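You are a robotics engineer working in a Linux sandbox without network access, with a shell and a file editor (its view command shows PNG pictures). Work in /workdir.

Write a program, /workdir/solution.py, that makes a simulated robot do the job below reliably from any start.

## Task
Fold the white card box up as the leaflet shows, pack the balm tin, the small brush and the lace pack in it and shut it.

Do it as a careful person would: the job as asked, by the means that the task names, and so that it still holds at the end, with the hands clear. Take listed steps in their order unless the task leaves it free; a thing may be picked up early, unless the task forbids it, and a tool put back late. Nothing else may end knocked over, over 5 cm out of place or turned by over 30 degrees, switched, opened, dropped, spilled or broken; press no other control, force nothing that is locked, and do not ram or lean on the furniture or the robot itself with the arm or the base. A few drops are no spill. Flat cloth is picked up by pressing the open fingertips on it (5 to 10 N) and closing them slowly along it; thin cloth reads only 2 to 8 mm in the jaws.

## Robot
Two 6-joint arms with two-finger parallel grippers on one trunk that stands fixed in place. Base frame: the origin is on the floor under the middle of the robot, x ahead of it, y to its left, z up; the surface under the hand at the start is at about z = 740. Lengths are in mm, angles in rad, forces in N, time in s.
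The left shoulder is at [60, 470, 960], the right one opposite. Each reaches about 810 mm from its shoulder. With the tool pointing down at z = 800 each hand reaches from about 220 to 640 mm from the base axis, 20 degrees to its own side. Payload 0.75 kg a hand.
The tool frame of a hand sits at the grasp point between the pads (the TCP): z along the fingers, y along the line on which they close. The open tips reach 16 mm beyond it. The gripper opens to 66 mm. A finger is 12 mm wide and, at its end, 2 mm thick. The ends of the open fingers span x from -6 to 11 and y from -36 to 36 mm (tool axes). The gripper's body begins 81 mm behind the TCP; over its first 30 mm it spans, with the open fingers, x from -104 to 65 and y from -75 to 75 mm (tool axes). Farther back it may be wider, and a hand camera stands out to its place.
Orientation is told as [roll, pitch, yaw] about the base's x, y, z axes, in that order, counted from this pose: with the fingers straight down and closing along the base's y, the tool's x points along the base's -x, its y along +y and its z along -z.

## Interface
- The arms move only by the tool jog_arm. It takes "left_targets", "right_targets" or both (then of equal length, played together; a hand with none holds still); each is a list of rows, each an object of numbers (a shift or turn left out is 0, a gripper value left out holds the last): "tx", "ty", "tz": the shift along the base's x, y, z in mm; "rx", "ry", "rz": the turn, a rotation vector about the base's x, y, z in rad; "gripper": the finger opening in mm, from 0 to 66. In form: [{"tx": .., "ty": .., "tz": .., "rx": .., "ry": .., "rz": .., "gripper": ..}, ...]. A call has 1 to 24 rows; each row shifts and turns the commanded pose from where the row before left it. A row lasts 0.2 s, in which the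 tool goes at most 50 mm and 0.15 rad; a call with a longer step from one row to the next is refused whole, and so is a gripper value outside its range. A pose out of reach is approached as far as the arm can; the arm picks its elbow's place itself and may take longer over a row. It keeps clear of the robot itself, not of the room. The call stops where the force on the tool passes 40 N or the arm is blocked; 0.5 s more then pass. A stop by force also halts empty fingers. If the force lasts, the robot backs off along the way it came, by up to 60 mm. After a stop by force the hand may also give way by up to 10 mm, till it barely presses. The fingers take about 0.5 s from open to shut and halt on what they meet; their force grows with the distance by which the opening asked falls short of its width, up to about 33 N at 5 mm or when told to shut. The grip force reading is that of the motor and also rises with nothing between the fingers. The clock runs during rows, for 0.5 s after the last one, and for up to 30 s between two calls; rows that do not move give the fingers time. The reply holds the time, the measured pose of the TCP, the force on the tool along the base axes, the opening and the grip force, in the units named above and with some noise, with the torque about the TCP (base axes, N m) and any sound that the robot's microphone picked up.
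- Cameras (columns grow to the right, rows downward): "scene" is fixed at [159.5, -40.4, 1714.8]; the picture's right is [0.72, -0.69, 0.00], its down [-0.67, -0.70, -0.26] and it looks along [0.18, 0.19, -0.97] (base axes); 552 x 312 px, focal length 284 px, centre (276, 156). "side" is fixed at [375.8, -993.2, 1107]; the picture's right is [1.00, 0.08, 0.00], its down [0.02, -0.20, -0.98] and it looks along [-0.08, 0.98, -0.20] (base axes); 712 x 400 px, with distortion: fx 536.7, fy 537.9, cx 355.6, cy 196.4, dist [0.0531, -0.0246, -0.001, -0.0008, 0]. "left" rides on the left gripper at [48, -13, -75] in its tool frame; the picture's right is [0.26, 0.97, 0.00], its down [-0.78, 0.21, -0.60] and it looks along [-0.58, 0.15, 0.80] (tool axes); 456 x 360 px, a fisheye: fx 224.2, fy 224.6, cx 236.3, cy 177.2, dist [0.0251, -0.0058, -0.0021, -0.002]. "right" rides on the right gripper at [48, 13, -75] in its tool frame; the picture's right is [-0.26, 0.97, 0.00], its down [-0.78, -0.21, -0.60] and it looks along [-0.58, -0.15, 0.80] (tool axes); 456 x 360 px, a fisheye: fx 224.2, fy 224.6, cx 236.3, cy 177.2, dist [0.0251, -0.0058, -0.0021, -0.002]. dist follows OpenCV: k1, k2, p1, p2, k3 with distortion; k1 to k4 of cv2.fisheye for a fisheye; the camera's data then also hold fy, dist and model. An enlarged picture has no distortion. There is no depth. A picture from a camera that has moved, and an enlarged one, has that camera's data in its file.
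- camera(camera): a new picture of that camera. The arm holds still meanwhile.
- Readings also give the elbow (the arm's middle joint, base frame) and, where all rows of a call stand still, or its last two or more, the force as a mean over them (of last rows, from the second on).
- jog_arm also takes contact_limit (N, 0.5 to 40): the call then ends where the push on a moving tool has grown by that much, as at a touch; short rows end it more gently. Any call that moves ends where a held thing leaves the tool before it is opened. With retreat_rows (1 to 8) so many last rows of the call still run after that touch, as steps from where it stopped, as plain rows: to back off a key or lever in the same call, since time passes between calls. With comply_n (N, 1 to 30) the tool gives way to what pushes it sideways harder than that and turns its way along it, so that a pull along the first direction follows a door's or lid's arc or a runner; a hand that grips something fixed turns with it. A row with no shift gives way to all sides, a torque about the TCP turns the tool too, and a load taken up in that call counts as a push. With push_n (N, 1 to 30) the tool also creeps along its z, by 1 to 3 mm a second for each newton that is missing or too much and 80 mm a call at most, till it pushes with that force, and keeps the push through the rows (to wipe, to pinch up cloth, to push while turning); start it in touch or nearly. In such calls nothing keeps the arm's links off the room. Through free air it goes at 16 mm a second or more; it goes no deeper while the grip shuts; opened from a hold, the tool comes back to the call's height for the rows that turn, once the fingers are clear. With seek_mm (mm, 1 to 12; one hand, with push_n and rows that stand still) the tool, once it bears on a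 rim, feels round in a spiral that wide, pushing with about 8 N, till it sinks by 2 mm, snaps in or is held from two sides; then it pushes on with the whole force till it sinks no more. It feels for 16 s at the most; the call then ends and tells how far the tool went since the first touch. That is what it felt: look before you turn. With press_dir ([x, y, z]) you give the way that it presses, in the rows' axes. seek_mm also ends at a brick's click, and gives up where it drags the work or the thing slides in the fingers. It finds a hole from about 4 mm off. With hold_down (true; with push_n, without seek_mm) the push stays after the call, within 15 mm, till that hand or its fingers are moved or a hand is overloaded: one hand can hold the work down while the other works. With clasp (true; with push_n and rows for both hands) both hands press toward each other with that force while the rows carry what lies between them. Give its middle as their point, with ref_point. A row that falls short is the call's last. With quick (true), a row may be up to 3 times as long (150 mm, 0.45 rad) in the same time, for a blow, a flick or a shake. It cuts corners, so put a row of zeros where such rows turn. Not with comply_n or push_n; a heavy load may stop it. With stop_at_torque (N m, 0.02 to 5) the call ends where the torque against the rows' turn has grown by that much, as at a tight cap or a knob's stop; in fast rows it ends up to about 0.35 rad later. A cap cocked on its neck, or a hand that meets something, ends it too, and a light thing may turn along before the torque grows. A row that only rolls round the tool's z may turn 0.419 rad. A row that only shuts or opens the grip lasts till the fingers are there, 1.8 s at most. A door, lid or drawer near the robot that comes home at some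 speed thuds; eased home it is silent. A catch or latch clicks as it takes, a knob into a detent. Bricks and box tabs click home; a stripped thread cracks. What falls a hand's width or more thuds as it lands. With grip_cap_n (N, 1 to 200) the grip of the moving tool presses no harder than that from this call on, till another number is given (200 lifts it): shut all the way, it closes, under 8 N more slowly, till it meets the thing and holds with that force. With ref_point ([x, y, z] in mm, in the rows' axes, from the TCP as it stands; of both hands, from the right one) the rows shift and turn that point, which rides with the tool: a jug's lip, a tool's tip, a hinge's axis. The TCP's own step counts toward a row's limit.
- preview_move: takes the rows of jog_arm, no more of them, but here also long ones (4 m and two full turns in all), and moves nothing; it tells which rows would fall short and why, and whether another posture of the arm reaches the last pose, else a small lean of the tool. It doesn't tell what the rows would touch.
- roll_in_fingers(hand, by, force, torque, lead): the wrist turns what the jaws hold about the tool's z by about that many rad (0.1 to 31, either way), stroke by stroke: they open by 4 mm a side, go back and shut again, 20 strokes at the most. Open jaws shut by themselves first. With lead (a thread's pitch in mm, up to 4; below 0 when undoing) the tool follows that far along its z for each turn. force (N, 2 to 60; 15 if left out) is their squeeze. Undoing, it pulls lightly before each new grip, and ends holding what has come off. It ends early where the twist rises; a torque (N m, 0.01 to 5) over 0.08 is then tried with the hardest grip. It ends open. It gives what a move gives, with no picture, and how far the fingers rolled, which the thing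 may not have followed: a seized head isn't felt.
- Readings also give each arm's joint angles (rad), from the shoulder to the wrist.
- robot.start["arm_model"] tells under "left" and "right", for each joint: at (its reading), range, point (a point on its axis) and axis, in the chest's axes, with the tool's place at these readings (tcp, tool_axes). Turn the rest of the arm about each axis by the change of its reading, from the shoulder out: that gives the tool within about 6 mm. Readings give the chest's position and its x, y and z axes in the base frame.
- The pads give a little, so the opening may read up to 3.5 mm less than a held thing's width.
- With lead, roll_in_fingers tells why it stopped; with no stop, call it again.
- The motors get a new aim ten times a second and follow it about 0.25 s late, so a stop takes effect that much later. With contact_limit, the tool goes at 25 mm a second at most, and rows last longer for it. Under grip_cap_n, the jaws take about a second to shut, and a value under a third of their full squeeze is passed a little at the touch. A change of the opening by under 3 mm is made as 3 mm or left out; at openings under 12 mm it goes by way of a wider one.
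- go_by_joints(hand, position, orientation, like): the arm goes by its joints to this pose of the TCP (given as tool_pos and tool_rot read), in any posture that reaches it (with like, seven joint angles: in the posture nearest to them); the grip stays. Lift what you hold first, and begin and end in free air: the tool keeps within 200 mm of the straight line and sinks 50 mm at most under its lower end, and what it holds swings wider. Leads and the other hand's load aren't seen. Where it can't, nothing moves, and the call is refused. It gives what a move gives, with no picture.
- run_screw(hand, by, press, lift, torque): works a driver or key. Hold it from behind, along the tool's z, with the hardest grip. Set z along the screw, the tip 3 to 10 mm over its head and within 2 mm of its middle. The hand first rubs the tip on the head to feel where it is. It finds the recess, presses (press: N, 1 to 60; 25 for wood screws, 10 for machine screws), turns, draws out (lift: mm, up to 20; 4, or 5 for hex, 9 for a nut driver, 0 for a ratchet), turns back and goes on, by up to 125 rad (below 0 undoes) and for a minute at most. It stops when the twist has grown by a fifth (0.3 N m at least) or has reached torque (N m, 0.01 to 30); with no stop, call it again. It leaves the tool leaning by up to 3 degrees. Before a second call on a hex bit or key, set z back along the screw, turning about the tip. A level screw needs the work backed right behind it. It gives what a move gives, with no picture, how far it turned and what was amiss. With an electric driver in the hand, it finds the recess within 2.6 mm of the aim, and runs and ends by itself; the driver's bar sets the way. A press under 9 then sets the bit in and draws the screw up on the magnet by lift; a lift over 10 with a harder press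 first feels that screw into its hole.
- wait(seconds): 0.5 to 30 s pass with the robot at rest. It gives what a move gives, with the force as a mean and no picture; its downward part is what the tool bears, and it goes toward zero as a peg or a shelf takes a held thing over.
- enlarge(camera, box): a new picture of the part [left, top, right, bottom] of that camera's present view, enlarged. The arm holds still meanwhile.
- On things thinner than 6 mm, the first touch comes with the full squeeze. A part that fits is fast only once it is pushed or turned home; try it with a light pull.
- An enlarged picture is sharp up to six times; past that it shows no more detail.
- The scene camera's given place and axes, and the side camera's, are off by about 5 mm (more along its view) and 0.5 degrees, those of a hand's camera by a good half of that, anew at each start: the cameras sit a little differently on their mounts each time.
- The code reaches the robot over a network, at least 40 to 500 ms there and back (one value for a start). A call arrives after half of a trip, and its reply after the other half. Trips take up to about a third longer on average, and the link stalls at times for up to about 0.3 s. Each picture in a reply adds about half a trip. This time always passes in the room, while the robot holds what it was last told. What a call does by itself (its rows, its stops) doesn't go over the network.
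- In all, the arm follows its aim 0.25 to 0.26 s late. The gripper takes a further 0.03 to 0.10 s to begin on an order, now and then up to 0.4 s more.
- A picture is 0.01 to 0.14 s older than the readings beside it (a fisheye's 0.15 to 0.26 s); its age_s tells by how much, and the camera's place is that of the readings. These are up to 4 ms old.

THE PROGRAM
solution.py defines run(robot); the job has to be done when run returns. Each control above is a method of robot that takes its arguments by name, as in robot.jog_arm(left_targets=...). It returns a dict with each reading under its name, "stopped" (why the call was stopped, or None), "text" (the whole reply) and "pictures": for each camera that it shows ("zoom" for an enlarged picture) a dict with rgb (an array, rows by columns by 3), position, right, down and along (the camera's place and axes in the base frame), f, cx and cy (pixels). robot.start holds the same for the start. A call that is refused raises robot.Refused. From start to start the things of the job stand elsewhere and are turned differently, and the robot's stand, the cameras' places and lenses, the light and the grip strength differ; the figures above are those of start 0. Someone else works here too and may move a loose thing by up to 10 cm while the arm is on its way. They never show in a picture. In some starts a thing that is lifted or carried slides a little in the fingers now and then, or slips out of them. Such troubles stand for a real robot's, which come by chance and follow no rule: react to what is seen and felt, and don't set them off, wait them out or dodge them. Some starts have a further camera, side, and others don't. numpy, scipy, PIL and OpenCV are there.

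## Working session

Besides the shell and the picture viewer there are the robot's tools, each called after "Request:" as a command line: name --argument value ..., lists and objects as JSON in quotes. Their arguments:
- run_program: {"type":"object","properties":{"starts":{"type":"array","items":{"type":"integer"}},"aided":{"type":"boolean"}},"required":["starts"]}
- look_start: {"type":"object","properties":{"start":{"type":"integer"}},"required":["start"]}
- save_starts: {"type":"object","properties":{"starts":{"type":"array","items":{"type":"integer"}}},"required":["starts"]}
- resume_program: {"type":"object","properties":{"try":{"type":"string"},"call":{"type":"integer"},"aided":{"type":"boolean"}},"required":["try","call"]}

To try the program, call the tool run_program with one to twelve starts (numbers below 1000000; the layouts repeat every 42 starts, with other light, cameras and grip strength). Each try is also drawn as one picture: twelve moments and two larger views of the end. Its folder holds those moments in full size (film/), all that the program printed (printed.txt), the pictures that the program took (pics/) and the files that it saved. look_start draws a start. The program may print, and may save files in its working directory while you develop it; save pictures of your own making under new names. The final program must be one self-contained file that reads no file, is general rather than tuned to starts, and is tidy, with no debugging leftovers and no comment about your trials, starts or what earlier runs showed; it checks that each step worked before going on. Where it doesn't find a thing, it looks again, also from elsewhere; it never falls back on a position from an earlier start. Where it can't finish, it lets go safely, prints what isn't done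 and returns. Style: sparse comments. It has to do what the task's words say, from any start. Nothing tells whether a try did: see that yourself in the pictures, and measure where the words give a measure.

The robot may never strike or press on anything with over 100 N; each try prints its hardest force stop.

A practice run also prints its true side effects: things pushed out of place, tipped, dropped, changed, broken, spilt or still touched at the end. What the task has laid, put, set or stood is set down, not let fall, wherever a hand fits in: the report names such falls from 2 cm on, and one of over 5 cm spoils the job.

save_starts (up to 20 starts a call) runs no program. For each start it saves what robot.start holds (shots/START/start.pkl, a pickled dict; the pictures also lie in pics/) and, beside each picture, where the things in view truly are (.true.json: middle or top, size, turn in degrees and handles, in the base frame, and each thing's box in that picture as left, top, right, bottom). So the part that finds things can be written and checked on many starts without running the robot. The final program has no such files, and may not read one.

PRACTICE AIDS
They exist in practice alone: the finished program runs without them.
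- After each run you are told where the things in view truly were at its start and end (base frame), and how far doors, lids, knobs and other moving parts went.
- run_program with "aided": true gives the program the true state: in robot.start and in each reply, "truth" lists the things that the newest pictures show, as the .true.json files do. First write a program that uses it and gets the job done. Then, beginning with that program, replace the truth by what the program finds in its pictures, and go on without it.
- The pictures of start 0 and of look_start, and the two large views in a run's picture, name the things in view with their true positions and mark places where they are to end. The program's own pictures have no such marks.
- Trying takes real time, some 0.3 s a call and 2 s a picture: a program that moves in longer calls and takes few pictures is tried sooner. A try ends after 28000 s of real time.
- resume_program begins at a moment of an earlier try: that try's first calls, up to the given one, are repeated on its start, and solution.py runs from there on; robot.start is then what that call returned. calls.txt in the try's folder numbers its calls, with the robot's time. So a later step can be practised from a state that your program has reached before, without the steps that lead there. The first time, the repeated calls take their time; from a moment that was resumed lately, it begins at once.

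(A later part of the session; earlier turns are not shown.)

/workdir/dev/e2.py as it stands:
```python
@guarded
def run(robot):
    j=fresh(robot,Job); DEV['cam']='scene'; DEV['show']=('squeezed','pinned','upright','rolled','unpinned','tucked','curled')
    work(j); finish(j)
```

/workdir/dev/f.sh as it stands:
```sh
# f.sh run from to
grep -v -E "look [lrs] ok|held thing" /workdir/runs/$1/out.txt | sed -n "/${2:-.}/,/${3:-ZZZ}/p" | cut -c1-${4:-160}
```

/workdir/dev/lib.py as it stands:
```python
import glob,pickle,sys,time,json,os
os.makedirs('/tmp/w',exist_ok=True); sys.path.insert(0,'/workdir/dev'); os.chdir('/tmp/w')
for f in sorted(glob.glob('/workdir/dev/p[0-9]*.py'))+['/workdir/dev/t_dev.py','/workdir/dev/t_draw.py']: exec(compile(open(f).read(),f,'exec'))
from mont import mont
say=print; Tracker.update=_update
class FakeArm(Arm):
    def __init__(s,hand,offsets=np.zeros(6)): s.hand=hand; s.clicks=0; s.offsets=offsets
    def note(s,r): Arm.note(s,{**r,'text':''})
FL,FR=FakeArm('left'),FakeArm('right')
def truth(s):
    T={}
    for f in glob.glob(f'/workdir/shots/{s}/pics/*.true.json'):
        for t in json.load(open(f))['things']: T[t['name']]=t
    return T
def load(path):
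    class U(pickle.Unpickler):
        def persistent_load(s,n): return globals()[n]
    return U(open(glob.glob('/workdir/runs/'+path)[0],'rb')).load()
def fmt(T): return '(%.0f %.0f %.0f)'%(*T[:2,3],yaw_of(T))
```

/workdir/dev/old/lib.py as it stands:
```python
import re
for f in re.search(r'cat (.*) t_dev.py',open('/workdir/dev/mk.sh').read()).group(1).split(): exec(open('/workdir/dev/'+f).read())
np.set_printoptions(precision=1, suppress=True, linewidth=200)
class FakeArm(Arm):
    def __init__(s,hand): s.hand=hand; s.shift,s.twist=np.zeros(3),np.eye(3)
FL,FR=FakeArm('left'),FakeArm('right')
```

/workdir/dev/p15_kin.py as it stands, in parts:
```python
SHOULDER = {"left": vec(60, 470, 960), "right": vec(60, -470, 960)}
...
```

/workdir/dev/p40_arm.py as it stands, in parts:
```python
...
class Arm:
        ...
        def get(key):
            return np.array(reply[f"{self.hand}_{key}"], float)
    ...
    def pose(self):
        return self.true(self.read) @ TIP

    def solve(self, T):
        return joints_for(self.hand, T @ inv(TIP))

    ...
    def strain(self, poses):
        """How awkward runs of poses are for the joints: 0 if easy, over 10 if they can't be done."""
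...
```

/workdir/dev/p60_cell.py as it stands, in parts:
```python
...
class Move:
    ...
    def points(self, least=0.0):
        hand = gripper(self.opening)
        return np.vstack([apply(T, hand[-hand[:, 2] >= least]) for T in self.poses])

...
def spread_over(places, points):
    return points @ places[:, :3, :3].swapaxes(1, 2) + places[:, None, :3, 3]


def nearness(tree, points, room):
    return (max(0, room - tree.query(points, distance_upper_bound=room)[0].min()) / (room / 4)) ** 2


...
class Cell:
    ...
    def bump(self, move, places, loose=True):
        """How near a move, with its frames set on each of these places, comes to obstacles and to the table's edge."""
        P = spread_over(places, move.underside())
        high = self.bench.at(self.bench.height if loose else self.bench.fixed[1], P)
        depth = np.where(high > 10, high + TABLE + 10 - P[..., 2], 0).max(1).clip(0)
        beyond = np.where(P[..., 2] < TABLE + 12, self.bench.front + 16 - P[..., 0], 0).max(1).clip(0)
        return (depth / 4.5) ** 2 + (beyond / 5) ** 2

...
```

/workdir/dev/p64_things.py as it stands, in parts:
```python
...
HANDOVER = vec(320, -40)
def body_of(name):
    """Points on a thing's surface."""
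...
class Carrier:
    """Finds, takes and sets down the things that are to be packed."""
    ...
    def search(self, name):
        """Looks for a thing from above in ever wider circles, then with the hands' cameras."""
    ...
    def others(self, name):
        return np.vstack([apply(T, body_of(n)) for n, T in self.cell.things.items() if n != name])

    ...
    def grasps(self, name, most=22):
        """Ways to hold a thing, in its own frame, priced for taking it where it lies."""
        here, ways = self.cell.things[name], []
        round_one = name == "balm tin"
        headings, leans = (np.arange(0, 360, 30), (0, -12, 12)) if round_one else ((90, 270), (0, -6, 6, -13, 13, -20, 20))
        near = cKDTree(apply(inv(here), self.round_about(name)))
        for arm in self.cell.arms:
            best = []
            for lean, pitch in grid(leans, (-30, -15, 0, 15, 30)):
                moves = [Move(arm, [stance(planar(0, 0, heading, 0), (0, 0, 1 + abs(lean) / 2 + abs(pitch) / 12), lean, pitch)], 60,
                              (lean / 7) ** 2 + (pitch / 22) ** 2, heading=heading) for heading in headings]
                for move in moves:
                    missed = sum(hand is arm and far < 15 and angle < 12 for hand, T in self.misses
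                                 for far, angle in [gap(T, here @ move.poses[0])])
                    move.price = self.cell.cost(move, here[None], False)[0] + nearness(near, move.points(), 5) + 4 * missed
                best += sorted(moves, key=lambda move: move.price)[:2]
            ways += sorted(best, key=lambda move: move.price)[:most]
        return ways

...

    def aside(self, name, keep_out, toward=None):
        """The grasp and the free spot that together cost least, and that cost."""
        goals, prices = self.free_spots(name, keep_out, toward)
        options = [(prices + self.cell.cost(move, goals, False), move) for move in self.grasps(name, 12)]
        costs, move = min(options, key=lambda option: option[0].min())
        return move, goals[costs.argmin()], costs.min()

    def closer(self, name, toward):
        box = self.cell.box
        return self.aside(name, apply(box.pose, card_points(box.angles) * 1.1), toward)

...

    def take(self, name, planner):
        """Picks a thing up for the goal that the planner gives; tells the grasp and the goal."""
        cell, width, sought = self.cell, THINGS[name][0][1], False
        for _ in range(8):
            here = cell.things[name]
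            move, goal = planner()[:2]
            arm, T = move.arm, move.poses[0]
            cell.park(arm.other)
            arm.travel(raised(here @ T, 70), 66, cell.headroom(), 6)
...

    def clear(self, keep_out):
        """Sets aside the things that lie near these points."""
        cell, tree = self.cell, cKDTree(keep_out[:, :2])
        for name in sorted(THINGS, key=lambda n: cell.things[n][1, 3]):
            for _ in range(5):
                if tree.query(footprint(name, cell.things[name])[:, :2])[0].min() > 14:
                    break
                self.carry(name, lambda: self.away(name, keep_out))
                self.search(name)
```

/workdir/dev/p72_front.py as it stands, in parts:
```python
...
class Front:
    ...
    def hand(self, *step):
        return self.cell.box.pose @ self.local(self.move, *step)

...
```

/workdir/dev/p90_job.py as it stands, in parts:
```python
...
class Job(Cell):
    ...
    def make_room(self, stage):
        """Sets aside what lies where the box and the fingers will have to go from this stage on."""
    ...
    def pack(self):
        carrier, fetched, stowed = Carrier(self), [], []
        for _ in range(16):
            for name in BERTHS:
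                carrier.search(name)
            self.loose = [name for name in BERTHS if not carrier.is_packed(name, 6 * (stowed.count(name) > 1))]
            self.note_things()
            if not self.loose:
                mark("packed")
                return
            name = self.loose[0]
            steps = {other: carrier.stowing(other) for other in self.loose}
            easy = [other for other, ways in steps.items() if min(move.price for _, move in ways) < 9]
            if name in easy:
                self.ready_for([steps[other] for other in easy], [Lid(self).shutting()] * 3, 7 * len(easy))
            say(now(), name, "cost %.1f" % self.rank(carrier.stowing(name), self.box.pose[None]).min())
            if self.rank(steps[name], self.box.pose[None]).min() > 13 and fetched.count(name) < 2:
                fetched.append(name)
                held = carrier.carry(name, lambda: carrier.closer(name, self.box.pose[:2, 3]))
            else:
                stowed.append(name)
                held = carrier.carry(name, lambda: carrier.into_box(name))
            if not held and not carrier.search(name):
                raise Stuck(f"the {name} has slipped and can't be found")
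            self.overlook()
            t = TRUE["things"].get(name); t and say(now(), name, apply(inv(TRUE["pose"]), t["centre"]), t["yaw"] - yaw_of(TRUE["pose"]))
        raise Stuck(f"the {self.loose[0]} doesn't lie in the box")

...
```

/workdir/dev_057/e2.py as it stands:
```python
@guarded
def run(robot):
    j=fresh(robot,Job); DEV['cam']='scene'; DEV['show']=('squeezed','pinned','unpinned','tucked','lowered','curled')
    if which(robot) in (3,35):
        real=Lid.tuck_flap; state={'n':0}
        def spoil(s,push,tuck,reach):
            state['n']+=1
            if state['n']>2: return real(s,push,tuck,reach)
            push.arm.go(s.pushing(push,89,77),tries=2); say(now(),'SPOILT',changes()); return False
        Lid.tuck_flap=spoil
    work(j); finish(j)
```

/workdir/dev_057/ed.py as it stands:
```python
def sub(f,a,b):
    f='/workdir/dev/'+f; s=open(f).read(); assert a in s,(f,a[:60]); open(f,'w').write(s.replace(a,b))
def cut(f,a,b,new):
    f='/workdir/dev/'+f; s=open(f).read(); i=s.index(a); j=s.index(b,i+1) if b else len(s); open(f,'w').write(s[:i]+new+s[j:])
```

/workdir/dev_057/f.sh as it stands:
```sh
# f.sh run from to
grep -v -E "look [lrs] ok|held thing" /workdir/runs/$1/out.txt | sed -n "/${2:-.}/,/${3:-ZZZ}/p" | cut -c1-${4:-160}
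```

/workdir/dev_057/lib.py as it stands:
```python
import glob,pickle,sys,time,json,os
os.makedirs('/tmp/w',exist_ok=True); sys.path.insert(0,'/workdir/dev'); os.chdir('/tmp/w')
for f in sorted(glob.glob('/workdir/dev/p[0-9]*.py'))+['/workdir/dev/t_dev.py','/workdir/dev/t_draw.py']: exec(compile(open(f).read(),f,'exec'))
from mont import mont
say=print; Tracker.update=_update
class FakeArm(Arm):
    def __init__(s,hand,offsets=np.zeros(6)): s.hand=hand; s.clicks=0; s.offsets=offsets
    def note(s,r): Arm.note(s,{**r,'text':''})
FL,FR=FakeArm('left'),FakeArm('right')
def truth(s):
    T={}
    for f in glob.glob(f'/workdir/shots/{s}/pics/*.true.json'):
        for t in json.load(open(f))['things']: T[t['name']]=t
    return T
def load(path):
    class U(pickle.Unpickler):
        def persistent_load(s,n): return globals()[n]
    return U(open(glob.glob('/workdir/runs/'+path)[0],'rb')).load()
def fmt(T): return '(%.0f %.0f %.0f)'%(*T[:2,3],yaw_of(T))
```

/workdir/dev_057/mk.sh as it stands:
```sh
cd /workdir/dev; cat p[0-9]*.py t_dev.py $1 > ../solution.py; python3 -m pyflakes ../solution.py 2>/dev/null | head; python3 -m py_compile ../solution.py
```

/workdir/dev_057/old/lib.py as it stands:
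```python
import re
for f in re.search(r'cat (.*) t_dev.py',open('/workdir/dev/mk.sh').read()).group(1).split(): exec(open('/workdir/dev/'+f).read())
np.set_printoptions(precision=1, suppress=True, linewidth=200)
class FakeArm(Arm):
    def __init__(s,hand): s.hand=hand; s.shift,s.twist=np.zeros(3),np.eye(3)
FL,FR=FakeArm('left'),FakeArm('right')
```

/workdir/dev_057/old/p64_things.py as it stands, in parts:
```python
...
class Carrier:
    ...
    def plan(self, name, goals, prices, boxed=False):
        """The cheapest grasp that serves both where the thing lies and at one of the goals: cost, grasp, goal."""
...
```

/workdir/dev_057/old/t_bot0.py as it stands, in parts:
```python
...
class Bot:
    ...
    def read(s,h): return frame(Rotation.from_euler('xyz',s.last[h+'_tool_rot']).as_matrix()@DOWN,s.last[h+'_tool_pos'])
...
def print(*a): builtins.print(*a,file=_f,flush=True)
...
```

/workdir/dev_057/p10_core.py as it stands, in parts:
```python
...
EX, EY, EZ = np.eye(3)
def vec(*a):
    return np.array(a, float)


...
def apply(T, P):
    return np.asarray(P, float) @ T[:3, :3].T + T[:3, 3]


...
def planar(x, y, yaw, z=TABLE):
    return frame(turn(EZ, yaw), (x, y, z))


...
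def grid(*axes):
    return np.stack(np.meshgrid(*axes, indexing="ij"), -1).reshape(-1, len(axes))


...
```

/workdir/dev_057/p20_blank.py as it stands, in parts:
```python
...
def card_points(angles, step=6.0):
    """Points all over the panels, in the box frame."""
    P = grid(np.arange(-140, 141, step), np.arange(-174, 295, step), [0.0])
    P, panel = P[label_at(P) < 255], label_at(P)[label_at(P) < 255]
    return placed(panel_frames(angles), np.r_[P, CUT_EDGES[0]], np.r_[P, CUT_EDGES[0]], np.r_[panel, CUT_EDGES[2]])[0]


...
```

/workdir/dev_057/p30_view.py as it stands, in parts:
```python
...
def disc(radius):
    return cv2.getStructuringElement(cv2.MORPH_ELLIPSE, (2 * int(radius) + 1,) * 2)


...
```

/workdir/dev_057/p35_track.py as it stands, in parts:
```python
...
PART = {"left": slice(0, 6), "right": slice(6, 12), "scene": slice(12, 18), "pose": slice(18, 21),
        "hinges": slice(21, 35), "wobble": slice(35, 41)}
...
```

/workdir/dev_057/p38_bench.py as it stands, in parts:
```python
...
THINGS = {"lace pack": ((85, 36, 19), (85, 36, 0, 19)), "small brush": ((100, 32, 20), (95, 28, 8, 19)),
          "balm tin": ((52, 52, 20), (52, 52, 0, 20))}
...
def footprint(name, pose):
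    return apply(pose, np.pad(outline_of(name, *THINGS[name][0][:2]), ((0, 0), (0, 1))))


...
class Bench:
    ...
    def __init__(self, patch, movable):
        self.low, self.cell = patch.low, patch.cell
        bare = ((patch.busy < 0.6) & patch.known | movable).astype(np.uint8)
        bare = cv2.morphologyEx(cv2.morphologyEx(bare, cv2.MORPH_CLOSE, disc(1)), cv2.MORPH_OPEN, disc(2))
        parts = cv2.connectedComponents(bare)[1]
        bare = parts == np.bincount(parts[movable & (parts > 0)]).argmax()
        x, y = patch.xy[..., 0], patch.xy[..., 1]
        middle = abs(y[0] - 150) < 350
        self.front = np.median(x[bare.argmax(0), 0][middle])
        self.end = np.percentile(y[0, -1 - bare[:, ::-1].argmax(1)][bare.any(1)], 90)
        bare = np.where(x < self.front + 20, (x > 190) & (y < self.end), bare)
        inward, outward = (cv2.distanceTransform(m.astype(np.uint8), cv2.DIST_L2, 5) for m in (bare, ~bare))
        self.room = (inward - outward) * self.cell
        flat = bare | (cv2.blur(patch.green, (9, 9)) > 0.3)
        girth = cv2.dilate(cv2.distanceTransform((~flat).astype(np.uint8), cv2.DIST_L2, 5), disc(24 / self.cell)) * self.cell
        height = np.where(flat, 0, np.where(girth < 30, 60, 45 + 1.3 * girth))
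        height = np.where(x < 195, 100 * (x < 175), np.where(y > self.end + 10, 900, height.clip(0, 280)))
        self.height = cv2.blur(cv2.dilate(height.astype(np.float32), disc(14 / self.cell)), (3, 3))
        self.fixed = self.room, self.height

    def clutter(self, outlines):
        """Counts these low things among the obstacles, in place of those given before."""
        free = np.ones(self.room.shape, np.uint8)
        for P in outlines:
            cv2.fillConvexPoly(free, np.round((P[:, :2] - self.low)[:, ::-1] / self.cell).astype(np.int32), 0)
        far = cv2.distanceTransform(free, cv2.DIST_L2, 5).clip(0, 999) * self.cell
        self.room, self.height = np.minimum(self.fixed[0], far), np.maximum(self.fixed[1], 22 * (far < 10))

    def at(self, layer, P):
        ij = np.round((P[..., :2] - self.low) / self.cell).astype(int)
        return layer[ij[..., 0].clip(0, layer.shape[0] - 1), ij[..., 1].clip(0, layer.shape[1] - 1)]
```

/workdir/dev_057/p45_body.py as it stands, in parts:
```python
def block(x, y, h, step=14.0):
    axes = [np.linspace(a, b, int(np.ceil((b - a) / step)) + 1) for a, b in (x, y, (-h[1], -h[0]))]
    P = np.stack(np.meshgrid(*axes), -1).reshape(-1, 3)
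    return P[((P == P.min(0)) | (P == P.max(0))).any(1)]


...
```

```bash
cd /workdir/dev; cat > /tmp/ed3.py <<'EOF'
exec(open('/workdir/dev/ed.py').read())
sub('p38_bench.py','''        inward, outward = (cv2.distanceTransform(m.astype(np.uint8), cv2.DIST_L2, 5) for m in (bare, ~bare))
        self.room = (inward - outward) * self.cell
''','''        self.room = self.depth_in(bare)
''')
sub('p38_bench.py','''    def clutter(self''','''    def depth_in(self, area):
        """How far each cell lies within an area; below 0 outside it."""
        inward, outward = (cv2.distanceTransform(m.astype(np.uint8), cv2.DIST_L2, 5) for m in (area, ~area))
        return (inward - outward) * self.cell

    def covered_by(self, points):
        area = np.zeros(self.room.shape, np.uint8)
        area[self.cells(points)] = 1
        return self.depth_in(cv2.morphologyEx(area, cv2.MORPH_CLOSE, disc(16 / self.cell)) > 0)

    def clutter(self''')
cut('p38_bench.py','''    def at(self, layer, P):''',None,'''    def cells(self, P):
        ij = np.round((P[..., :2] - self.low) / self.cell).astype(int)
        return ij[..., 0].clip(0, self.room.shape[0] - 1), ij[..., 1].clip(0, self.room.shape[1] - 1)

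    def at(self, layer, P):
        return layer[self.cells(P)]


''')
cut('p64_things.py','''    def aside(self''','''    def take(self''','''    def aside(self, name, swept=None, toward=None):
        """The grasp and the free spot that together cost least, and that cost."""
        goals, prices = self.free_spots(name, swept, toward)
        options = [(prices + self.cell.cost(move, goals, False), move) for move in self.grasps(name, 12)]
        costs, move = min(options, key=lambda option: option[0].min())
        return move, goals[costs.argmin()], costs.min()

    def away(self, name, swept):
        """Out of the box's way at once, or by way of a spot where the other hand can take over."""
        direct, here = self.aside(name, swept), self.cell.things[name]
        if direct[2] - direct[0].price < 6 or np.linalg.norm(here[:2, 3] - HANDOVER) < 130:
            return direct
        move, goal, cost = self.aside(name, toward=HANDOVER)
        self.cell.things[name] = goal
        cost += self.aside(name, swept)[2]
        self.cell.things[name] = here
        return min(direct, (move, goal, cost), key=lambda plan: plan[2])

    def free_spots(self, name, swept, toward):
        """Places on the bare table, clear of the other things and of the card, and their prices."""
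        bench, box, here = self.cell.bench, self.cell.box, self.cell.things[name]
        spots = grid(np.arange(bench.front + 27, 700, 16.0), np.arange(-420, 480, 16.0), np.arange(0, 360, 30.0))
        spots = spots[bench.at(bench.room, spots) > 30]
        places = np.array([planar(*p) for p in spots])
        rim = block(*[(-a / 2, a / 2) for a in vec(*THINGS[name][0][:2]) + (0, 30)], (0, 0), 20)
        P = spread_over(places, rim)
        taken = bench.covered_by(np.r_[self.others(name), apply(box.pose, card_points(box.angles) * 1.1)])
        room = np.minimum(bench.at(np.minimum(bench.room, -taken - 14), P), P[..., 0] - bench.front).min(1)
        reach = np.min([np.linalg.norm(spots[:, :2] - at[:2], axis=1) for at in SHOULDER.values()], 0)
        way = np.linalg.norm(spots[:, :2] - (here[:2, 3] if toward is None else toward), axis=1)
        prices = ((14 - room).clip(0) / 5) ** 2 + (way + 2.5 * (reach - 540).clip(0)) / (170 if toward is None else 40)
        if swept is not None:
            prices += ((bench.at(swept, P).max(1) + 26).clip(0) / 9) ** 2
        keep = np.argsort(prices)[:900]
        return places[keep], prices[keep]

''')
cut('p64_things.py','''    def clear(self''',None,'''    def stays(self, name, swept):
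        """Whether a thing is clear of the swept area, or less in the way there than anywhere else."""
        depth = self.cell.bench.at(swept, apply(self.cell.things[name], body_of(name))).max()
        if depth < -14 or depth > 30:
            return depth < 0
        move, _, cost = self.away(name, swept)
        return cost - move.price > 8 + ((depth + 14) / 8) ** 2

    def clear(self, points):
        """Sets aside the things that lie near these points."""
        swept = self.cell.bench.covered_by(points)
        for name in sorted(THINGS, key=lambda n: self.cell.things[n][1, 3]):
            for _ in range(4):
                if self.stays(name, swept):
                    break
                self.carry(name, lambda: self.away(name, swept))
                self.search(name)


''')
sub('p90_job.py','carrier.closer(name, self.box.pose[:2, 3])','carrier.aside(name, toward=self.box.pose[:2, 3])')
EOF
python3 /tmp/ed3.py; cat > d25.py <<'EOF'
exec(open('lib.py').read())
_clear=Carrier.clear
Carrier.search=lambda s,n:True
ims=[]
for run in sys.argv[2:]:
    j=load(run+'/mark_cal.pkl')['job']
    for a in j.arms: a.offsets=j.box.x[PART[a.hand]]
    im=np.dstack([(j.bench.fixed[0]>0)*120+60]*3).astype(np.uint8); px=lambda P:np.round((P[...,:2]-j.bench.low)[...,::-1]/j.bench.cell).astype(np.int32)
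    txt=[]
    def carry(s,name,planner):
        move,goal,tot=planner(); txt.append('%s %s %s g%.0f > %s put %.0f tot %.0f'%(name[:4],fmt(j.things[name]),move.arm.hand[0],move.price,fmt(goal),j.cost(move,goal[None],False)[0]-move.price,tot))
        j.things[name]=goal
    def clear(s,K):
        sw=j.bench.covered_by(K); im[sw>0]=255
        for name in THINGS: cv2.polylines(im,[px(footprint(name,j.things[name]))],True,(0,0,255))
        _clear(s,K)
        for name in THINGS: cv2.polylines(im,[px(footprint(name,j.things[name]))],True,(0,160,0))
        txt.append('depth '+' '.join('%.0f'%j.bench.at(sw,apply(j.things[n],body_of(n))).max() for n in THINGS))
    Carrier.carry=carry; Carrier.clear=clear; j.cleared={}; t=time.time(); j.make_room(0)
    print(run[4:],'f%.0f'%j.bench.front,'%.0fs'%(time.time()-t),' | '.join(txt),flush=True)
    ims.append(np.ascontiguousarray(im[::-1,::-1]))
pickle.dump(ims,open('/tmp/ims%s.pkl'%sys.argv[1],'wb'))
EOF
export OMP_NUM_THREADS=1 OPENBLAS_NUM_THREADS=1
(python3 d25.py a 056_start0 056_start1 057_start2 057_start3 057_start4 057_start5 057_start6 057_start7 056_start8 056_start9 057_start10 057_start11 > /tmp/a.txt 2>&1 &
python3 d25.py b 048_start12 057_start13 057_start14 046_start15 056_start16 046_start17 046_start18 046_start19 057_start20 055_start21 056_start28 057_start35 > /tmp/b.txt 2>&1; wait); cat /tmp/a.txt /tmp/b.txt
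```

```text
start0 f199 13s smal (418 -101 46) r g0 > (546 -212 0) put 0 tot 2 | balm (292 -74 -8) r g0 > (258 -292 30) put 0 tot 1 | lace (520 7 122) r g15 > (578 -116 90) put 0 tot 17 | depth -39 -35 -33
start1 f199 21s smal (400 19 126) r g4 > (242 -244 -90) put 0 tot 7 | balm (292 52 -8) r g2 > (562 -100 -120) put 1 tot 6 | lace (601 97 -8) l g5 > (322 -36 -90) put 0 tot 12 | lace (322 -36 -90) r g1 > (642 -228 180) put 3 tot 8 | depth -150 -40 -49
start2 f175 14s lace (505 -149 64) r g0 > (538 -228 60) put 0 tot 1 | smal (370 -128 58) r g0 > (586 -340 150) put 0 tot 2 | balm (511 -41 -8) r g2 > (570 -100 0) put 0 tot 4 | depth -45 -131 -25
start3 f193 8s smal (301 -41 40) r g0 > (636 -324 0) put 0 tot 4 | lace (472 82 68) r g10 > (620 -212 60) put 0 tot 13 | depth -165 -236 -31
start4 f238 14s smal (484 -11 80) r g3 > (281 -244 -90) put 1 tot 6 | lace (586 49 104) l g9 > (313 -52 60) put 0 tot 14 | lace (313 -52 60) r g2 > (553 -116 -120) put 1 tot 5 | balm (328 61 -8) l g2 > (585 28 60) put 8 tot 14 | depth -45 -36 -34
start5 f202 9s smal (463 -77 102) r g1 > (629 -228 0) put 3 tot 7 | balm (328 -23 -8) r g0 > (261 -228 60) put 0 tot 2 | depth -35 -138 -48
start6 f292 13s balm (430 -14 -8) r g1 > (351 -244 -90) put 0 tot 3 | smal (550 61 10) l g5 > (639 460 -60) put 2 tot 13 | depth -49 -24 -24
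start7 f193 15s lace (325 -188 40) r g0 > (540 -212 180) put 0 tot 2 | balm (436 -176 -8) r g0 > (620 -292 -90) put 0 tot 3 | smal (478 -71 122) r g2 > (668 -388 30) put 1 tot 6 | depth -35 -247 -151
start8 f184 13s lace (526 -74 56) r g2 > (547 -180 60) put 0 tot 3 | smal (415 -68 0) r g0 > (595 -276 60) put 0 tot 3 | balm (289 -32 -8) r g0 > (611 -420 180) put 0 tot 4 | depth -43 -139 -259
start9 f199 17s lace (550 -50 26) r g3 > (562 -212 -30) put 0 tot 4 | balm (406 -32 -8) r g0 > (258 -308 90) put 0 tot 2 | smal (304 67 80) l g0 > (642 460 0) put 0 tot 4 | depth -34 -33 -49
start10 f202 15s smal (319 -164 164) r g0 > (261 -308 0) put 0 tot 2 | balm (469 -92 -8) r g0 > (533 -212 -90) put 0 tot 1 | depth -65 -54 -37
start11 f196 11s smal (406 -122 112) r g0 > (543 -212 0) put 0 tot 2 | balm (301 -83 -8) r g0 > (255 -292 30) put 0 tot 1 | depth -40 -32 -35
start12 f205 17s smal (391 -182 44) r g1 > (552 -196 60) put 0 tot 2 | lace (514 -41 42) r g3 > (632 -228 -30) put 1 tot 7 | balm (310 1 -8) r g0 > (264 -308 180) put 0 tot 2 | depth -100 -43 -46
start13 f205 15s lace (427 -164 58) r g0 > (536 -212 120) put 0 tot 1 | smal (364 -41 102) r g0 > (648 -308 0) put 1 tot 5 | balm (475 -8 -8) r g2 > (584 -116 -30) put 0 tot 4 | depth -21 -162 -42
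start14 f181 13s lace (418 -74 86) r g0 > (544 -180 60) put 0 tot 2 | smal (523 -17 144) r g13 > (608 -244 60) put 1 tot 16 | balm (331 25 -8) r g3 > (224 -244 180) put 1 tot 7 | depth -40 -130 -44
Traceback (most recent call last):
  File "/workdir/dev/d25.py", line 6, in <module>
    j=load(run+'/mark_cal.pkl')['job']
      ~~~~^^^^^^^^^^^^^^^^^^^^^
  File "<string>", line 18, in load
EOFError: Ran out of input
```

```bash
cd /workdir/dev; sed -i 's/if direct\[2\] - direct\[0\].price < 6 or/if direct[2] < 9 or/' p64_things.py; export OMP_NUM_THREADS=1 OPENBLAS_NUM_THREADS=1
(python3 d25.py a 056_start0 057_start3 057_start14 055_start21 056_start28 > /tmp/a.txt 2>&1 &
python3 d25.py b 056_start16 057_start20 057_start35 046_start17 046_start18 046_start19  > /tmp/b.txt 2>&1; wait); cat /tmp/a.txt /tmp/b.txt; sed -n 1,200p p70_fold.py
```

```text
start0 f199 15s smal (418 -101 46) r g0 > (546 -212 0) put 0 tot 2 | balm (292 -74 -8) r g0 > (258 -292 30) put 0 tot 1 | lace (520 7 122) l g3 > (290 -68 90) put 0 tot 9 | lace (290 -68 90) r g0 > (626 -292 180) put 0 tot 4 | depth -140 -35 -33
start3 f193 11s smal (301 -41 40) r g0 > (636 -324 0) put 0 tot 4 | lace (472 82 68) l g1 > (316 -36 60) put 0 tot 8 | lace (316 -36 60) r g3 > (588 -180 180) put 0 tot 7 | depth -97 -236 -31
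start14 f181 14s lace (418 -74 86) r g0 > (544 -180 60) put 0 tot 2 | smal (523 -17 144) l g6 > (320 -84 90) put 0 tot 11 | smal (320 -84 90) r g1 > (608 -244 -120) put 0 tot 4 | balm (331 25 -8) r g3 > (224 -244 180) put 1 tot 7 | depth -40 -130 -44
start21 f250 21s smal (409 -167 40) r g0 > (293 -324 -90) put 0 tot 2 | balm (553 -47 -8) r g3 > (533 -212 -90) put 0 tot 4 | lace (328 13 46) r g3 > (597 -132 30) put 0 tot 7 | depth -33 -36 -37
start28 f295 12s lace (376 -110 110) r g0 > (354 -276 180) put 0 tot 1 | smal (481 -32 36) r g2 > (578 -212 0) put 0 tot 4 | depth -40 -49 -16
start16 f247 22s smal (316 -44 56) r g0 > (290 -292 -90) put 0 tot 4 | lace (592 31 32) l g52 > (322 -36 -60) put 0 tot 57 | lace (322 -36 -60) r g0 > (546 -164 -120) put 0 tot 5 | balm (382 55 -8) r g2 > (578 -52 0) put 3 tot 8 | depth -26 -19 -33
start20 f187 12s smal (328 -74 26) r g0 > (598 -228 0) put 0 tot 3 | balm (295 13 -8) r g0 > (534 -116 -30) put 0 tot 3 | lace (460 28 146) l g1 > (326 -36 120) put 0 tot 5 | lace (326 -36 120) r g0 > (630 -372 0) put 0 tot 4 | depth -246 -113 -24
start35 f190 17s lace (379 -131 66) r g0 > (553 -180 -120) put 0 tot 2 | balm (310 -5 -8) r g0 > (585 -292 -90) put 0 tot 3 | smal (556 94 60) l g7 > (313 -52 0) put 0 tot 12 | smal (313 -52 0) r g1 > (617 -404 -90) put 0 tot 4 | depth -48 -226 -143
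Traceback (most recent call last):
  File "/workdir/dev/d25.py", line 6, in <module>
    j=load(run+'/mark_cal.pkl')['job']
      ~~~~^^^^^^^^^^^^^^^^^^^^^
  File "<string>", line 18, in load
EOFError: Ran out of input
# name: where along the crease the fingers work, heading toward the parent, width of the panel
CREASES = {"sideL": ((-91.5, 0), 0, 49.5), "sideR": ((91.5, 0), 180, 49.5), "inner": ((0, -123.5), 90, 51.5),
           "flap": ((0, 253.6), -90, 40.4), "wingL": ((-87.2, 200), 0, 41.3), "wingR": ((87.2, 200), 180, 41.3)}
MOST_LEAN = 38.0
SWEEP = [(0, 46, -7), (9, 42, -7), (17, 37, -7), (24, 30, -7), (31, 22, -6)]


def on_panel(reach, angle):
    return vec(-reach * np.cos(np.radians(angle)), 0, reach * np.sin(np.radians(angle)))


class Pinch:
    """Bends a panel with one hand: one tip pins the parent while the other finger carries the panel up and over."""

    def __init__(self, cell, name):
        at, heading, self.width = CREASES[name]
        self.cell, self.name, self.crease, self.failed = cell, name, planar(*at, heading, 0), []

    @property
    def angle(self):
        return self.cell.box.angles[self.name]

    def ways(self):
        moves = []
        for flip, pitch in grid((0, 1), (0, -0.5, 0.5)):
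            poses = [stance(self.crease, (pin, 0, 3), lean, lean * pitch, flip, opening / 2)
                     for pin, lean, opening in ((62 - self.width, 0, 66), (25, 20, 55), (38, MOST_LEAN, 30))]
            looks_away = poses[0][:2, 0] @ unit(vec(0, 60) - poses[0][:2, 3])
            price = 0.4 * (1 + looks_away) + 2 * abs(pitch) + self.failed.count((flip, pitch))
            moves.append(Move(self.cell.left, poses, 66, price, flip=flip, pitch=pitch))
        return alone(moves)

    def hand(self, pin, z, lean, opening):
        return self.cell.box.pose @ stance(self.crease, (pin, 0, z), lean, max(lean, 0) * self.move.pitch, self.move.flip, opening / 2)

    def lift(self, attempt):
        """The first bend of a flat panel, whose edge only friction carries."""
        arm, pin, lean, push = self.move.arm, 62 - self.width, -2.7, (6, 12)[attempt % 2]
        arm.go(self.hand(pin, 7, lean, 66), within=1.2)
        for force in (21, 18, 15):
            arm.press(force)
            if arm.grip(self.width - (12 if self.name == "inner" else 7.5), 20):
                break
        trace("gripped", arm)
        opening = arm.width
        arm.play([self.hand(pin + push * share, 0, to, opening) for share, to in ((0.5, 3), (1, 14), (1, 26), (1, 40))],
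                 start=self.hand(pin, 0, lean, opening), swing=7.5)
        trace("lifted", arm)
        return pin, 40, opening

    def bend(self, peak):
        arm, width, angle = self.move.arm, self.width, self.angle
        pin, lean, planned = np.clip(59.5 + on_panel(width, angle)[0], 62.0 - width, 46.0), 2.0, 66.0

        def opening_at(lean, panel):
            across = np.radians(panel - lean)
            reach = width if panel - lean < 90 else pin * np.sin(np.radians(lean)) / np.sin(across)
            return pin * np.cos(np.radians(lean)) + reach * np.cos(across) + 1
        arm.go(self.hand(pin, 7, lean, 66), within=1.2)
        arm.press(17)
        for _ in range(20):
            opening = arm.width
            touching = arm.squeeze > 5 or opening < opening_at(lean, max(angle, lean) + 6) - 4
            sliding = opening < opening_at(lean, 55 + lean)
            ease = np.clip((arm.force[2] - (24 if sliding else 20)) / 5, -2, 2)
            to = min(MOST_LEAN, lean + 7) if touching else lean
            asked = max(opening - 6, opening_at(MOST_LEAN, min(peak, 155)))
            expected = opening - 2 if arm.squeeze > 5 and not sliding else asked
            arm.play([self.hand(pin, ease, to, expected)], [asked], start=self.hand(pin, 0, lean, planned), swing=3.6,
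                     grip_cap_n=22 if sliding else 11)
            done = lean == MOST_LEAN and arm.width > opening - 1.5
            lean, planned = to, expected
            trace("tilted", arm)
            if done:
                break
        trace("peak", arm)
        if peak > 160 and pin > width and arm.width < opening_at(MOST_LEAN, 125):
            arm.play([self.hand(pin, 0, 8, planned)], start=self.hand(pin, 0, lean, planned), swing=3.6, grip_cap_n=30)
            trace("flattened", arm)
            arm.play([self.hand(pin, 0, lean, planned)], start=self.hand(pin, 0, 8, planned))
        return pin, lean, planned

    def let_go(self, pin, lean, planned):
        openings = list(np.arange(66, self.move.arm.width, -5.0)[::-1]) or [66]
        poses = [self.hand(pin, 1.5 + 6 * (k / len(openings)) ** 2, lean * (1 - 0.7 * k / len(openings)), w) for k, w in enumerate(openings)]
        self.move.arm.play(poses, openings, start=self.hand(pin, 0, lean, planned))
        self.move.arm.play([self.hand(pin, 65, 0, 66)])

    def fold(self, wanted, peak, later, rounds=30):
        """Bends again and again till the panel rests at the wanted angle; tells the angle reached."""
        cell, before, stalls = self.cell, None, 0
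        cell.ready_for([self.ways()], later, 2.5)
        for attempt in range(rounds + 1):
            self.move, = cell.choose(self.ways())
            cell.inspect(self.move.arm, self.name, [stance(self.crease, (x, 0, 100), flip=self.move.flip) @ frame(p=60 * EX) for x in (55, -60)])
            note_round(self, attempt)
            first = self.angle
            if before is not None:
                stalls = stalls + 1 if first < before + 2.5 else 0
            if first >= wanted - min(3, 1.5 * stalls) or attempt == rounds:
                return first
            if before is not None and stalls > 1 + (first < 9):
                self.failed.append((self.move.flip, self.move.pitch))
            before = None
            if cell.ready_for([self.ways()], later, 4):
                continue
            self.move.arm.play([self.hand(60 + on_panel(self.width, first)[0], z, 0, 66) for z in (95, on_panel(self.width, first)[2] + 25)])
            self.let_go(*(self.lift(attempt) if first < 9 else self.bend(peak)))
            before, peak = first, peak + 4 * (first > wanted - 15)
            cell.box.moved(8, 2.5)
            cell.box.expect(self.name, min(first + 14, wanted), 16)


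class Ear:
    """Starts an ear with the flat of a finger; then sweeps it in while the other finger backs the side wall."""

    def __init__(self, cell, name):
        self.cell, self.name, self.wall = cell, name, "side" + name[-1]
        self.side, self.end = (1 if name[-1] == "R" else -1), (1 if name[0] == "b" else -1)

    def local(self, pitch, flip, along, inner, outer, z=27.0, wall=82.0):
        """The fingers so far along the wall from the ear's crease, and so far inside it."""
        x = self.side * (91.5 - on_panel(38, wall)[0] - (inner + outer) / 2)
        return stance(BOX, (x, self.end * (68.2 - along) + 10 * np.tan(np.radians(pitch)), z), 0, pitch, flip)

    def hand(self, along, inner, outer, z=27.0):
        box = self.cell.box
        return box.pose @ self.local(self.move.pitch, self.move.flip, along, inner, outer, z, box.angles[self.wall])

    def follow(self, steps):
        self.move.arm.play([self.hand(*step) for step in steps], [step[1] - step[2] for step in steps], grip_cap_n=25)

    def ways(self, angles):
        arm = self.cell.left if self.end > 0 else self.cell.right
        sweeps = [Move(arm, [self.local(pitch, flip, *at) for at in ((-46, 26, -14), (-10, 72, 42), (31, 22, -6))], 30,
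                       (pitch / 20) ** 2, pitch=pitch, flip=flip) for pitch, flip in grid(-self.end * vec(0, 12, 24), (0, 1))]
        return together(sweeps, pins(arm.other, (0, -25 * self.side), (-10, -25, -98) if self.end > 0 else (20, 35, 50), angles))

    def lower(self, along, inner, outer, z=27.0):
        arm = self.move.arm
        arm.play([self.hand(along, inner, outer, 85)], [inner - outer])
        arm.go(self.hand(along, inner, outer, 58), within=3)
        arm.go(self.hand(along, inner, outer, z), within=2, tries=3)

    def start(self, first):
        """A low push keeps the wall from leaning in, which would jam the ear on the panel under it."""
        def pushing(angle):
            along, _, outer = on_panel(46, angle) + on_panel(8, angle - 90) * EX
            return along, outer + np.interp(angle, (0, 40), (42, 28)), outer, 18
        self.lower(*pushing(first - 19))
        for angles in ((first, first + 10, first + 20), (40, 50, 60), (70, 80, 90)):
            self.follow([pushing(angle) for angle in angles])
            trace("started", self.move.arm)
        self.follow([pushing(angle) for angle in (70, 50, 30)])
        self.move.arm.nudge(55 * EZ)

    def sweep(self, first, shut):
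        def circling(angle):
            along, _, inner = on_panel(46, angle) + (-9, 0, np.interp(angle - first, (0, 25), (-8, 2)))
            return along, inner, min(inner, -8)
        arm = self.move.arm
        self.lower(*circling(first - 12))
        self.follow([circling(angle) for angle in np.arange(first - 2, 91, 7)])
        self.follow(SWEEP)
        arm.go(self.hand(*SWEEP[-1]), within=2.5, tries=2)
        trace("swept", arm)
        arm.play([self.hand(31, shut - 2, -2)] * 3, [shut] * 3, grip_cap_n=16)
        trace("shut", arm)
        self.follow(SWEEP[::-1] + [(-12, 44, -8)])
        arm.nudge(50 * EZ)

    def fold(self, wanted, later, rounds=7):
        cell, box, shut, pin = self.cell, self.cell.box, 15.0, None
        for attempt in range(rounds + 1):
            if pin is None:
                cell.ready_for([self.ways(box.angles)], later, 3 * attempt)
                self.move, pin = cell.choose(self.ways(box.angles))
                cell.park(self.move.arm)
                cell.pin(pin)
                pinned = box.pose
            cell.hover(self.move.arm, self.local(self.move.pitch, self.move.flip, 0, 20, -8, 102) @ frame(p=40 * EX))
            first = box.angles[self.name]
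            say(now(), "ear", self.name, attempt, "est %.0f true %.0f" % (first, TRUE["ang"][self.name]), self.move.pitch, self.move.flip, changes())
            if first >= wanted or attempt == rounds:
                break
            if not cell.holding(pin) or gap(pinned, box.pose)[0] > 20:
                cell.unpin(pin)
                pin = None
            elif first < 28:
                self.start(first)
            else:
                self.sweep(first, shut)
                shut = max(6, shut - 3)
            box.moved(6, 2.5)
            box.expect(self.name, 55, 30)
            box.shaken([self.wall], 4)
        if pin is not None:
            cell.unpin(pin)
```

```bash
cd /workdir/dev; sh f.sh 056_start16 . "MARK room"; sh f.sh 056_start16 "MARK stood" | head -12; python3 - <<'EOF'
import pickle,numpy as np
from scipy.spatial.transform import Rotation as R
L=pickle.load(open('/workdir/runs/056_start16/log.pkl','rb'))
for i,(n,r) in enumerate(L):
    for h in ('left','right'):
        k=r['kw'].get(h+'_targets')
        if k and len(k)==1 and k[0].get('gripper')==0 and len(k[0])==1 and r[h+'_width']>25: print(i,h,r[h+'_tool_pos'],r[h+'_tool_rot'],r[h+'_width'],r[h+'_grasp_force'],r[h+'_joint angles'])
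EOF
cat > d32.py <<'EOF'
exec(open('lib.py').read())
j=load('056_start16/mark_cal.pkl')['job']
for a in j.arms: a.offsets=j.box.x[PART[a.hand]]
c=Carrier(j); here=j.things['lace pack']
for m in c.grasps('lace pack',4):
    T=here@m.poses[0]; print(m.arm.hand,'%.1f'%m.price,m.heading,'strain %.1f'%m.arm.strain([T]),'bump %.1f'%j.bump(m,here[None],False)[0],T[:3,2].round(2).tolist(),m.arm.solve(T).round(2).tolist(),np.linalg.norm(apply(T,-216*EZ)-SHOULDER[m.arm.hand]))
EOF
python3 d32.py
```

```text
MARK cal 38
MARK room 215
#226 STOP 1 (left hand): the force on the tool 
#246 shift (528 259 1) (440 240 1) 3.0
sideL #218 -0 1 16 11/16 30 64 78 81 #373 f1 p0.0 (511 260 -0) (477 222 -4)
MARK sideL 373
#373 shift (477 222 -4) (440 255 9) 3.0
#498 STOP 2 (left hand): the force on the tool 
#521 STOP 1 (left hand): the force on the tool 
#546 STOP 1 (left hand): the force on the tool 
#626 STOP 1 (left hand): the force on the tool 
#661 STOP 7 (left hand): the force on the tool 
sideR #389 -1 1 22/18 31/28 37 57 58 60 73 79 78 82 #665 f1 p-0.5 (439 257 9) (325 256 -1)
MARK sideR 665
#665 shift (325 256 -1) (380 285 -36) 2.4
#738 STOP 1 (left hand): the force on the tool 
wingL #678 -0 10 29 40 82 94 #793 f0 p0.5 (380 285 -36) (418 272 -39)
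MARK wingL 793
#793 shift (418 272 -39) (380 300 -36) 2.7
wingR #808 -0 18 26 31 35 56 74 91 #979 f0 p0.5 (375 300 -36) (336 293 -18)
MARK wingR 979
#1017 shift (324 272 -18) (320 270 0) 2.0
flap #982 -0 19 30 29 28 33 40 62 #1121 f1 p0.0 (336 292 -18) (318 226 0)
MARK flap 1121
inner #1124 0 12 16 24 32 37 50 #1265 f0 p0.0 (318 226 1) (311 280 3)
MARK inner 1265
#1270 shift (311 280 3) (350 30 -9) 7.6
#1298 look r BAD 0/73 err -11 2 -1
#1298 ear fearR 0 est -1 true 0 12.0 0.0 inner=47 flap=62 sideR=82 wingR=91 sideL=80 wingL=95 | 361 29 741 -8 0
#1312 ear fearR 1 est 46 true 48 12.0 0.0 sideR=71 fearR=48 | 362 28 741 -8 0
#1329 ear fearR 2 est 89 true 88 12.0 0.0 sideR=76 fearR=88 | 363 27 741 -8 0
MARK fearR 1330
#1335 look l BAD 39/136 err -2 -13 0
#1352 look r BAD 123/241 err -11 2 -1
#1352 ear fearL 0 est -1 true -0 12.0 1.0  | 363 31 741 -8 0
#1363 ear fearL 1 est 47 true 46 12.0 1.0 fearL=46 | 364 30 741 -8 0
#1376 ear fearL 2 est 85 true 86 12.0 1.0 sideL=78 fearL=86 | 364 30 741 -8 0
#1389 ear fearL 3 est 90 true 91 12.0 1.0 fearL=91 | 365 30 741 -8 0
MARK fearL 1390
#1396 look r BAD 0/174 err -2 -13 -0 flap 49/62?4
#1412 ear bearL 0 est -1 true -0 -0.0 1.0  | 364 43 741 -7 0
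#1424 ear bearL 1 est 45 true 50 -0.0 1.0 bearL=50 | 365 44 741 -8 0
#1438 ear bearL 2 est 87 true 88 -0.0 1.0 sideL=76 bearL=88 | 365 44 741 -8 0
MARK bearL 1439
#1458 ear bearR 0 est 0 true 0 -12.0 0.0  | 365 45 741 -8 0
#1470 ear bearR 1 est 46 true 46 -12.0 0.0 sideR=78 bearR=46 | 365 45 742 -8 1
#1482 ear bearR 2 est 88 true 90 -12.0 0.0 bearR=90 | 366 46 742 -8 0
MARK bearR 1483
MARK ears 1492
#1508 front est 0 43  | 366 40 741 -7 0
#1522 front est 36 30 front=43 inner=20 | 368 39 741 -7 0
#1548 squeezed [ 57.3 -66.8  22.2] w14.7 g11 Fz5 | front=90 top=42 inner=123 sideR=87 fearR=90 sideL=87 | 374 39 741 -8 0
#1580 TEXT ['heard: click, click']
MARK front 1595
#1638 stood 27 10 41 top=80 inner=99 back=25 lid=14 flap=38 sideR=89 sideL=89 | 368 40 741 -8 0
MARK stood 1638
#1641 shift (363 40 -9) (320 -60 0) 5.7
#1654 small brush cost 0.8
#1697 small brush [-17.  -21.   11.5] 0.0
#1700 lace pack cost 12.1
#1752 lace pack [-28.   29.   10.5] 180.0
#1755 balm tin cost 1.6
#1794 balm tin [49.  16.  11.5] -126.0
MARK packed 1797
#1820 pinned [  1.4 -66.   49.5] w0.0 g23 Fz14 | bearR=85 | 332 -56 741 0 0
#1833 unpinned [ 0.7 53.8 52.2] w55.0 g1 Fz4 | back=90 lid=64 bearR=90 bearL=90 | 332 -56 741 0 0
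#1839 tucked [  0.9 -51.   84.5] w0.0 g23 Fz4 | lid=66 flap=99 | 332 -56 741 0 0
#1853 left [ -5.7 -83.3 106.3] w0.0 g23 Fz-6 | back=87 lid=88 flap=90 | 331 -59 741 0 0
#1870 lid seen 91 ?0.9 lid=94 flap=86 | 330 -61 741 0 0
END front=90 top=80 inner=99 back=88 lid=94 flap=86 sideR=89 fearR=90 bearR=90 wingR=91 sideL=89 fearL=90 bearL=90 wingL=94 | 330 -61 741 0 0 [-28.   30.   10.5
MARK stood 1638
#1641 shift (363 40 -9) (320 -60 0) 5.7
#1654 small brush cost 0.8
#1697 small brush [-17.  -21.   11.5] 0.0
#1700 lace pack cost 12.1
#1752 lace pack [-28.   29.   10.5] 180.0
#1755 balm tin cost 1.6
#1794 balm tin [49.  16.  11.5] -126.0
MARK packed 1797
#1820 pinned [  1.4 -66.   49.5] w0.0 g23 Fz14 | bearR=85 | 332 -56 741 0 0
#1833 unpinned [ 0.7 53.8 52.2] w55.0 g1 Fz4 | back=90 lid=64 bearR=90 bearL=90 | 332 -56 741 0 0
#1839 tucked [  0.9 -51.   84.5] w0.0 g23 Fz4 | lid=66 flap=99 | 332 -56 741 0 0
58 right [323.4, -37.3, 757.4] [0.079, 0.201, 0.923] 31.0 23.1 [0.988, 0.941, 0.0, 1.1, 0.094, 1.299, 0.037]
141 right [587.1, 16.3, 775.5] [-0.363, 0.627, -2.854] 35.5 22.8 [0.719, 1.197, 0.0, 0.668, 0.173, 0.576, -2.941]
189 right [384.7, 51.8, 762.5] [-0.028, 0.337, -1.752] 49.9 23.3 [0.962, 0.986, 0.0, 1.014, 0.216, 0.855, 2.592]
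226 left [403.5, 265.4, 758.0] [-0.056, 0.018, 1.616] 46.7 5.2 [0.545, 0.518, 0.0, 1.944, -0.028, 0.621, 2.183]
240 left [406.6, 264.4, 757.4] [-0.054, 0.019, 1.628] 49.0 15.8 [0.543, 0.527, 0.0, 1.93, -0.023, 0.628, 2.189]
404 left [564.1, 278.3, 758.6] [-0.031, -0.031, -1.353] 39.7 16.2 [0.347, 0.916, 0.0, 1.127, 0.047, 1.108, -1.028]
425 left [552.4, 275.4, 758.6] [-0.025, -0.031, -1.384] 40.0 18.0 [0.361, 0.88, 0.0, 1.203, 0.044, 1.065, -1.045]
685 left [417.2, 511.9, 756.9] [0.061, 0.003, -2.14] 50.6 19.4 [-0.136, 0.443, 0.0, 2.107, 0.072, 0.543, -2.337]
822 left [586.7, 409.1, 758.2] [0.016, -0.002, 0.977] 36.5 17.4 [0.119, 0.888, 0.0, 1.187, -0.01, 1.079, 1.1]
992 left [427.5, 560.9, 757.7] [-0.045, -0.03, -0.23] 37.1 17.3 [-0.271, 0.497, 0.0, 1.991, 0.087, 0.653, -0.572]
1138 left [330.7, 73.7, 758.4] [0.026, -0.009, 0.051] 43.2 16.9 [0.979, 0.74, 0.0, 1.491, -0.024, 0.93, 1.045]
1677 right [558.2, -138.6, 761.7] [-0.023, 0.353, -2.162] 31.0 22.6 [0.529, 0.92, 0.0, 1.157, 0.248, 0.768, 2.532]
1727 right [647.9, -140.9, 758.1] [-0.082, 0.546, -3.068] 34.6 22.0 [0.56, 1.11, 0.0, 0.843, -0.276, 0.677, -2.508]
1768 right [319.4, -281.9, 757.5] [0.054, -0.005, -0.189] 49.6 23.3 [0.606, 0.372, 0.0, 2.257, 0.077, 0.473, 0.726]
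left 52.3 90 strain 42.3 bump 0.0 [0.58, 0.01, -0.81] [0.82, 1.3, 0.44, -0.53, 1.02, 1.67] 601.2761345349949
left 54.1 270 strain 44.1 bump 0.0 [0.58, 0.01, -0.81] [0.83, 1.31, 0.44, -0.54, 1.03, -1.46] 601.2761345349949
left 60.2 270 strain 51.6 bump 0.0 [0.39, -0.14, -0.91] [0.74, 1.34, 0.32, -0.18, 1.09, -1.74] 605.2256262318513
left 67.7 90 strain 63.8 bump 0.0 [0.33, -0.05, -0.94] [0.75, 1.38, 0.21, -0.2, 1.27, 1.37] 628.7240054635633
right 74.8 90 strain 72.2 bump 0.0 [0.47, 0.19, -0.86] [0.82, 1.41, 0.21, -0.25, 1.05, 0.31] 630.5706824373724
right 74.9 90 strain 72.4 bump 0.0 [0.38, 0.34, -0.86] [0.76, 1.41, 0.21, -0.01, 0.99, 0.23] 621.6417316496766
right 75.0 90 strain 73.2 bump 0.0 [0.42, 0.26, -0.87] [0.79, 1.41, 0.21, -0.13, 1.01, 0.27] 625.9065266563861
right 76.2 270 strain 73.6 bump 0.0 [0.47, 0.19, -0.86] [0.82, 1.41, 0.21, -0.25, 1.04, -2.83] 630.5706824373724
```

```bash
cd /workdir/dev; cat > /tmp/ed4.py <<'EOF'
exec(open('/workdir/dev/ed.py').read())
sub('p64_things.py','grid(leans, (-30, -15, 0, 15, 30)):','grid(leans, (0, -15, 15, -28, 28, -40, 40)):')
sub('p64_things.py','''                    move.price = self.cell.cost(move, here[None], False)[0] + nearness(near, move.points(), 5) + 4 * missed
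''','''                    move.price += nearness(near, move.points(), 5) + max(0, 8 - move.points(60)[:, 2].min()) + 4 * missed
                    move.price = self.cell.cost(move, here[None], False)[0]
''')
EOF
python3 /tmp/ed4.py; python3 d32.py; sh mk.sh e2.py
```

```text
left 50.5 90 strain 40.7 bump 0.0 [0.56, -0.01, -0.83] [0.81, 1.29, 0.45, -0.49, 1.02, 1.64] 601.1404439741843
left 51.7 270 strain 41.9 bump 0.0 [0.56, -0.01, -0.83] [0.82, 1.3, 0.45, -0.49, 1.02, -1.49] 601.1404439741842
left 60.2 270 strain 51.6 bump 0.0 [0.39, -0.14, -0.91] [0.74, 1.34, 0.32, -0.18, 1.09, -1.74] 605.2256262318513
left 67.7 90 strain 63.8 bump 0.0 [0.33, -0.05, -0.94] [0.75, 1.38, 0.21, -0.2, 1.27, 1.37] 628.7240054635633
right 27.4 270 strain 20.6 bump 0.0 [0.45, 0.49, -0.75] [0.74, 1.21, 0.69, 0.11, 0.51, -2.95] 589.3566290637233
right 31.4 270 strain 27.3 bump 0.0 [0.5, 0.41, -0.76] [0.77, 1.24, 0.63, -0.11, 0.57, -2.82] 593.2687585419139
right 32.5 90 strain 25.8 bump 0.0 [0.45, 0.49, -0.75] [0.74, 1.24, 0.63, 0.11, 0.55, 0.19] 589.3566290637233
right 33.0 90 strain 21.5 bump 0.0 [0.41, 0.56, -0.72] [0.71, 1.22, 0.68, 0.34, 0.52, 0.04] 586.3785076283938
```

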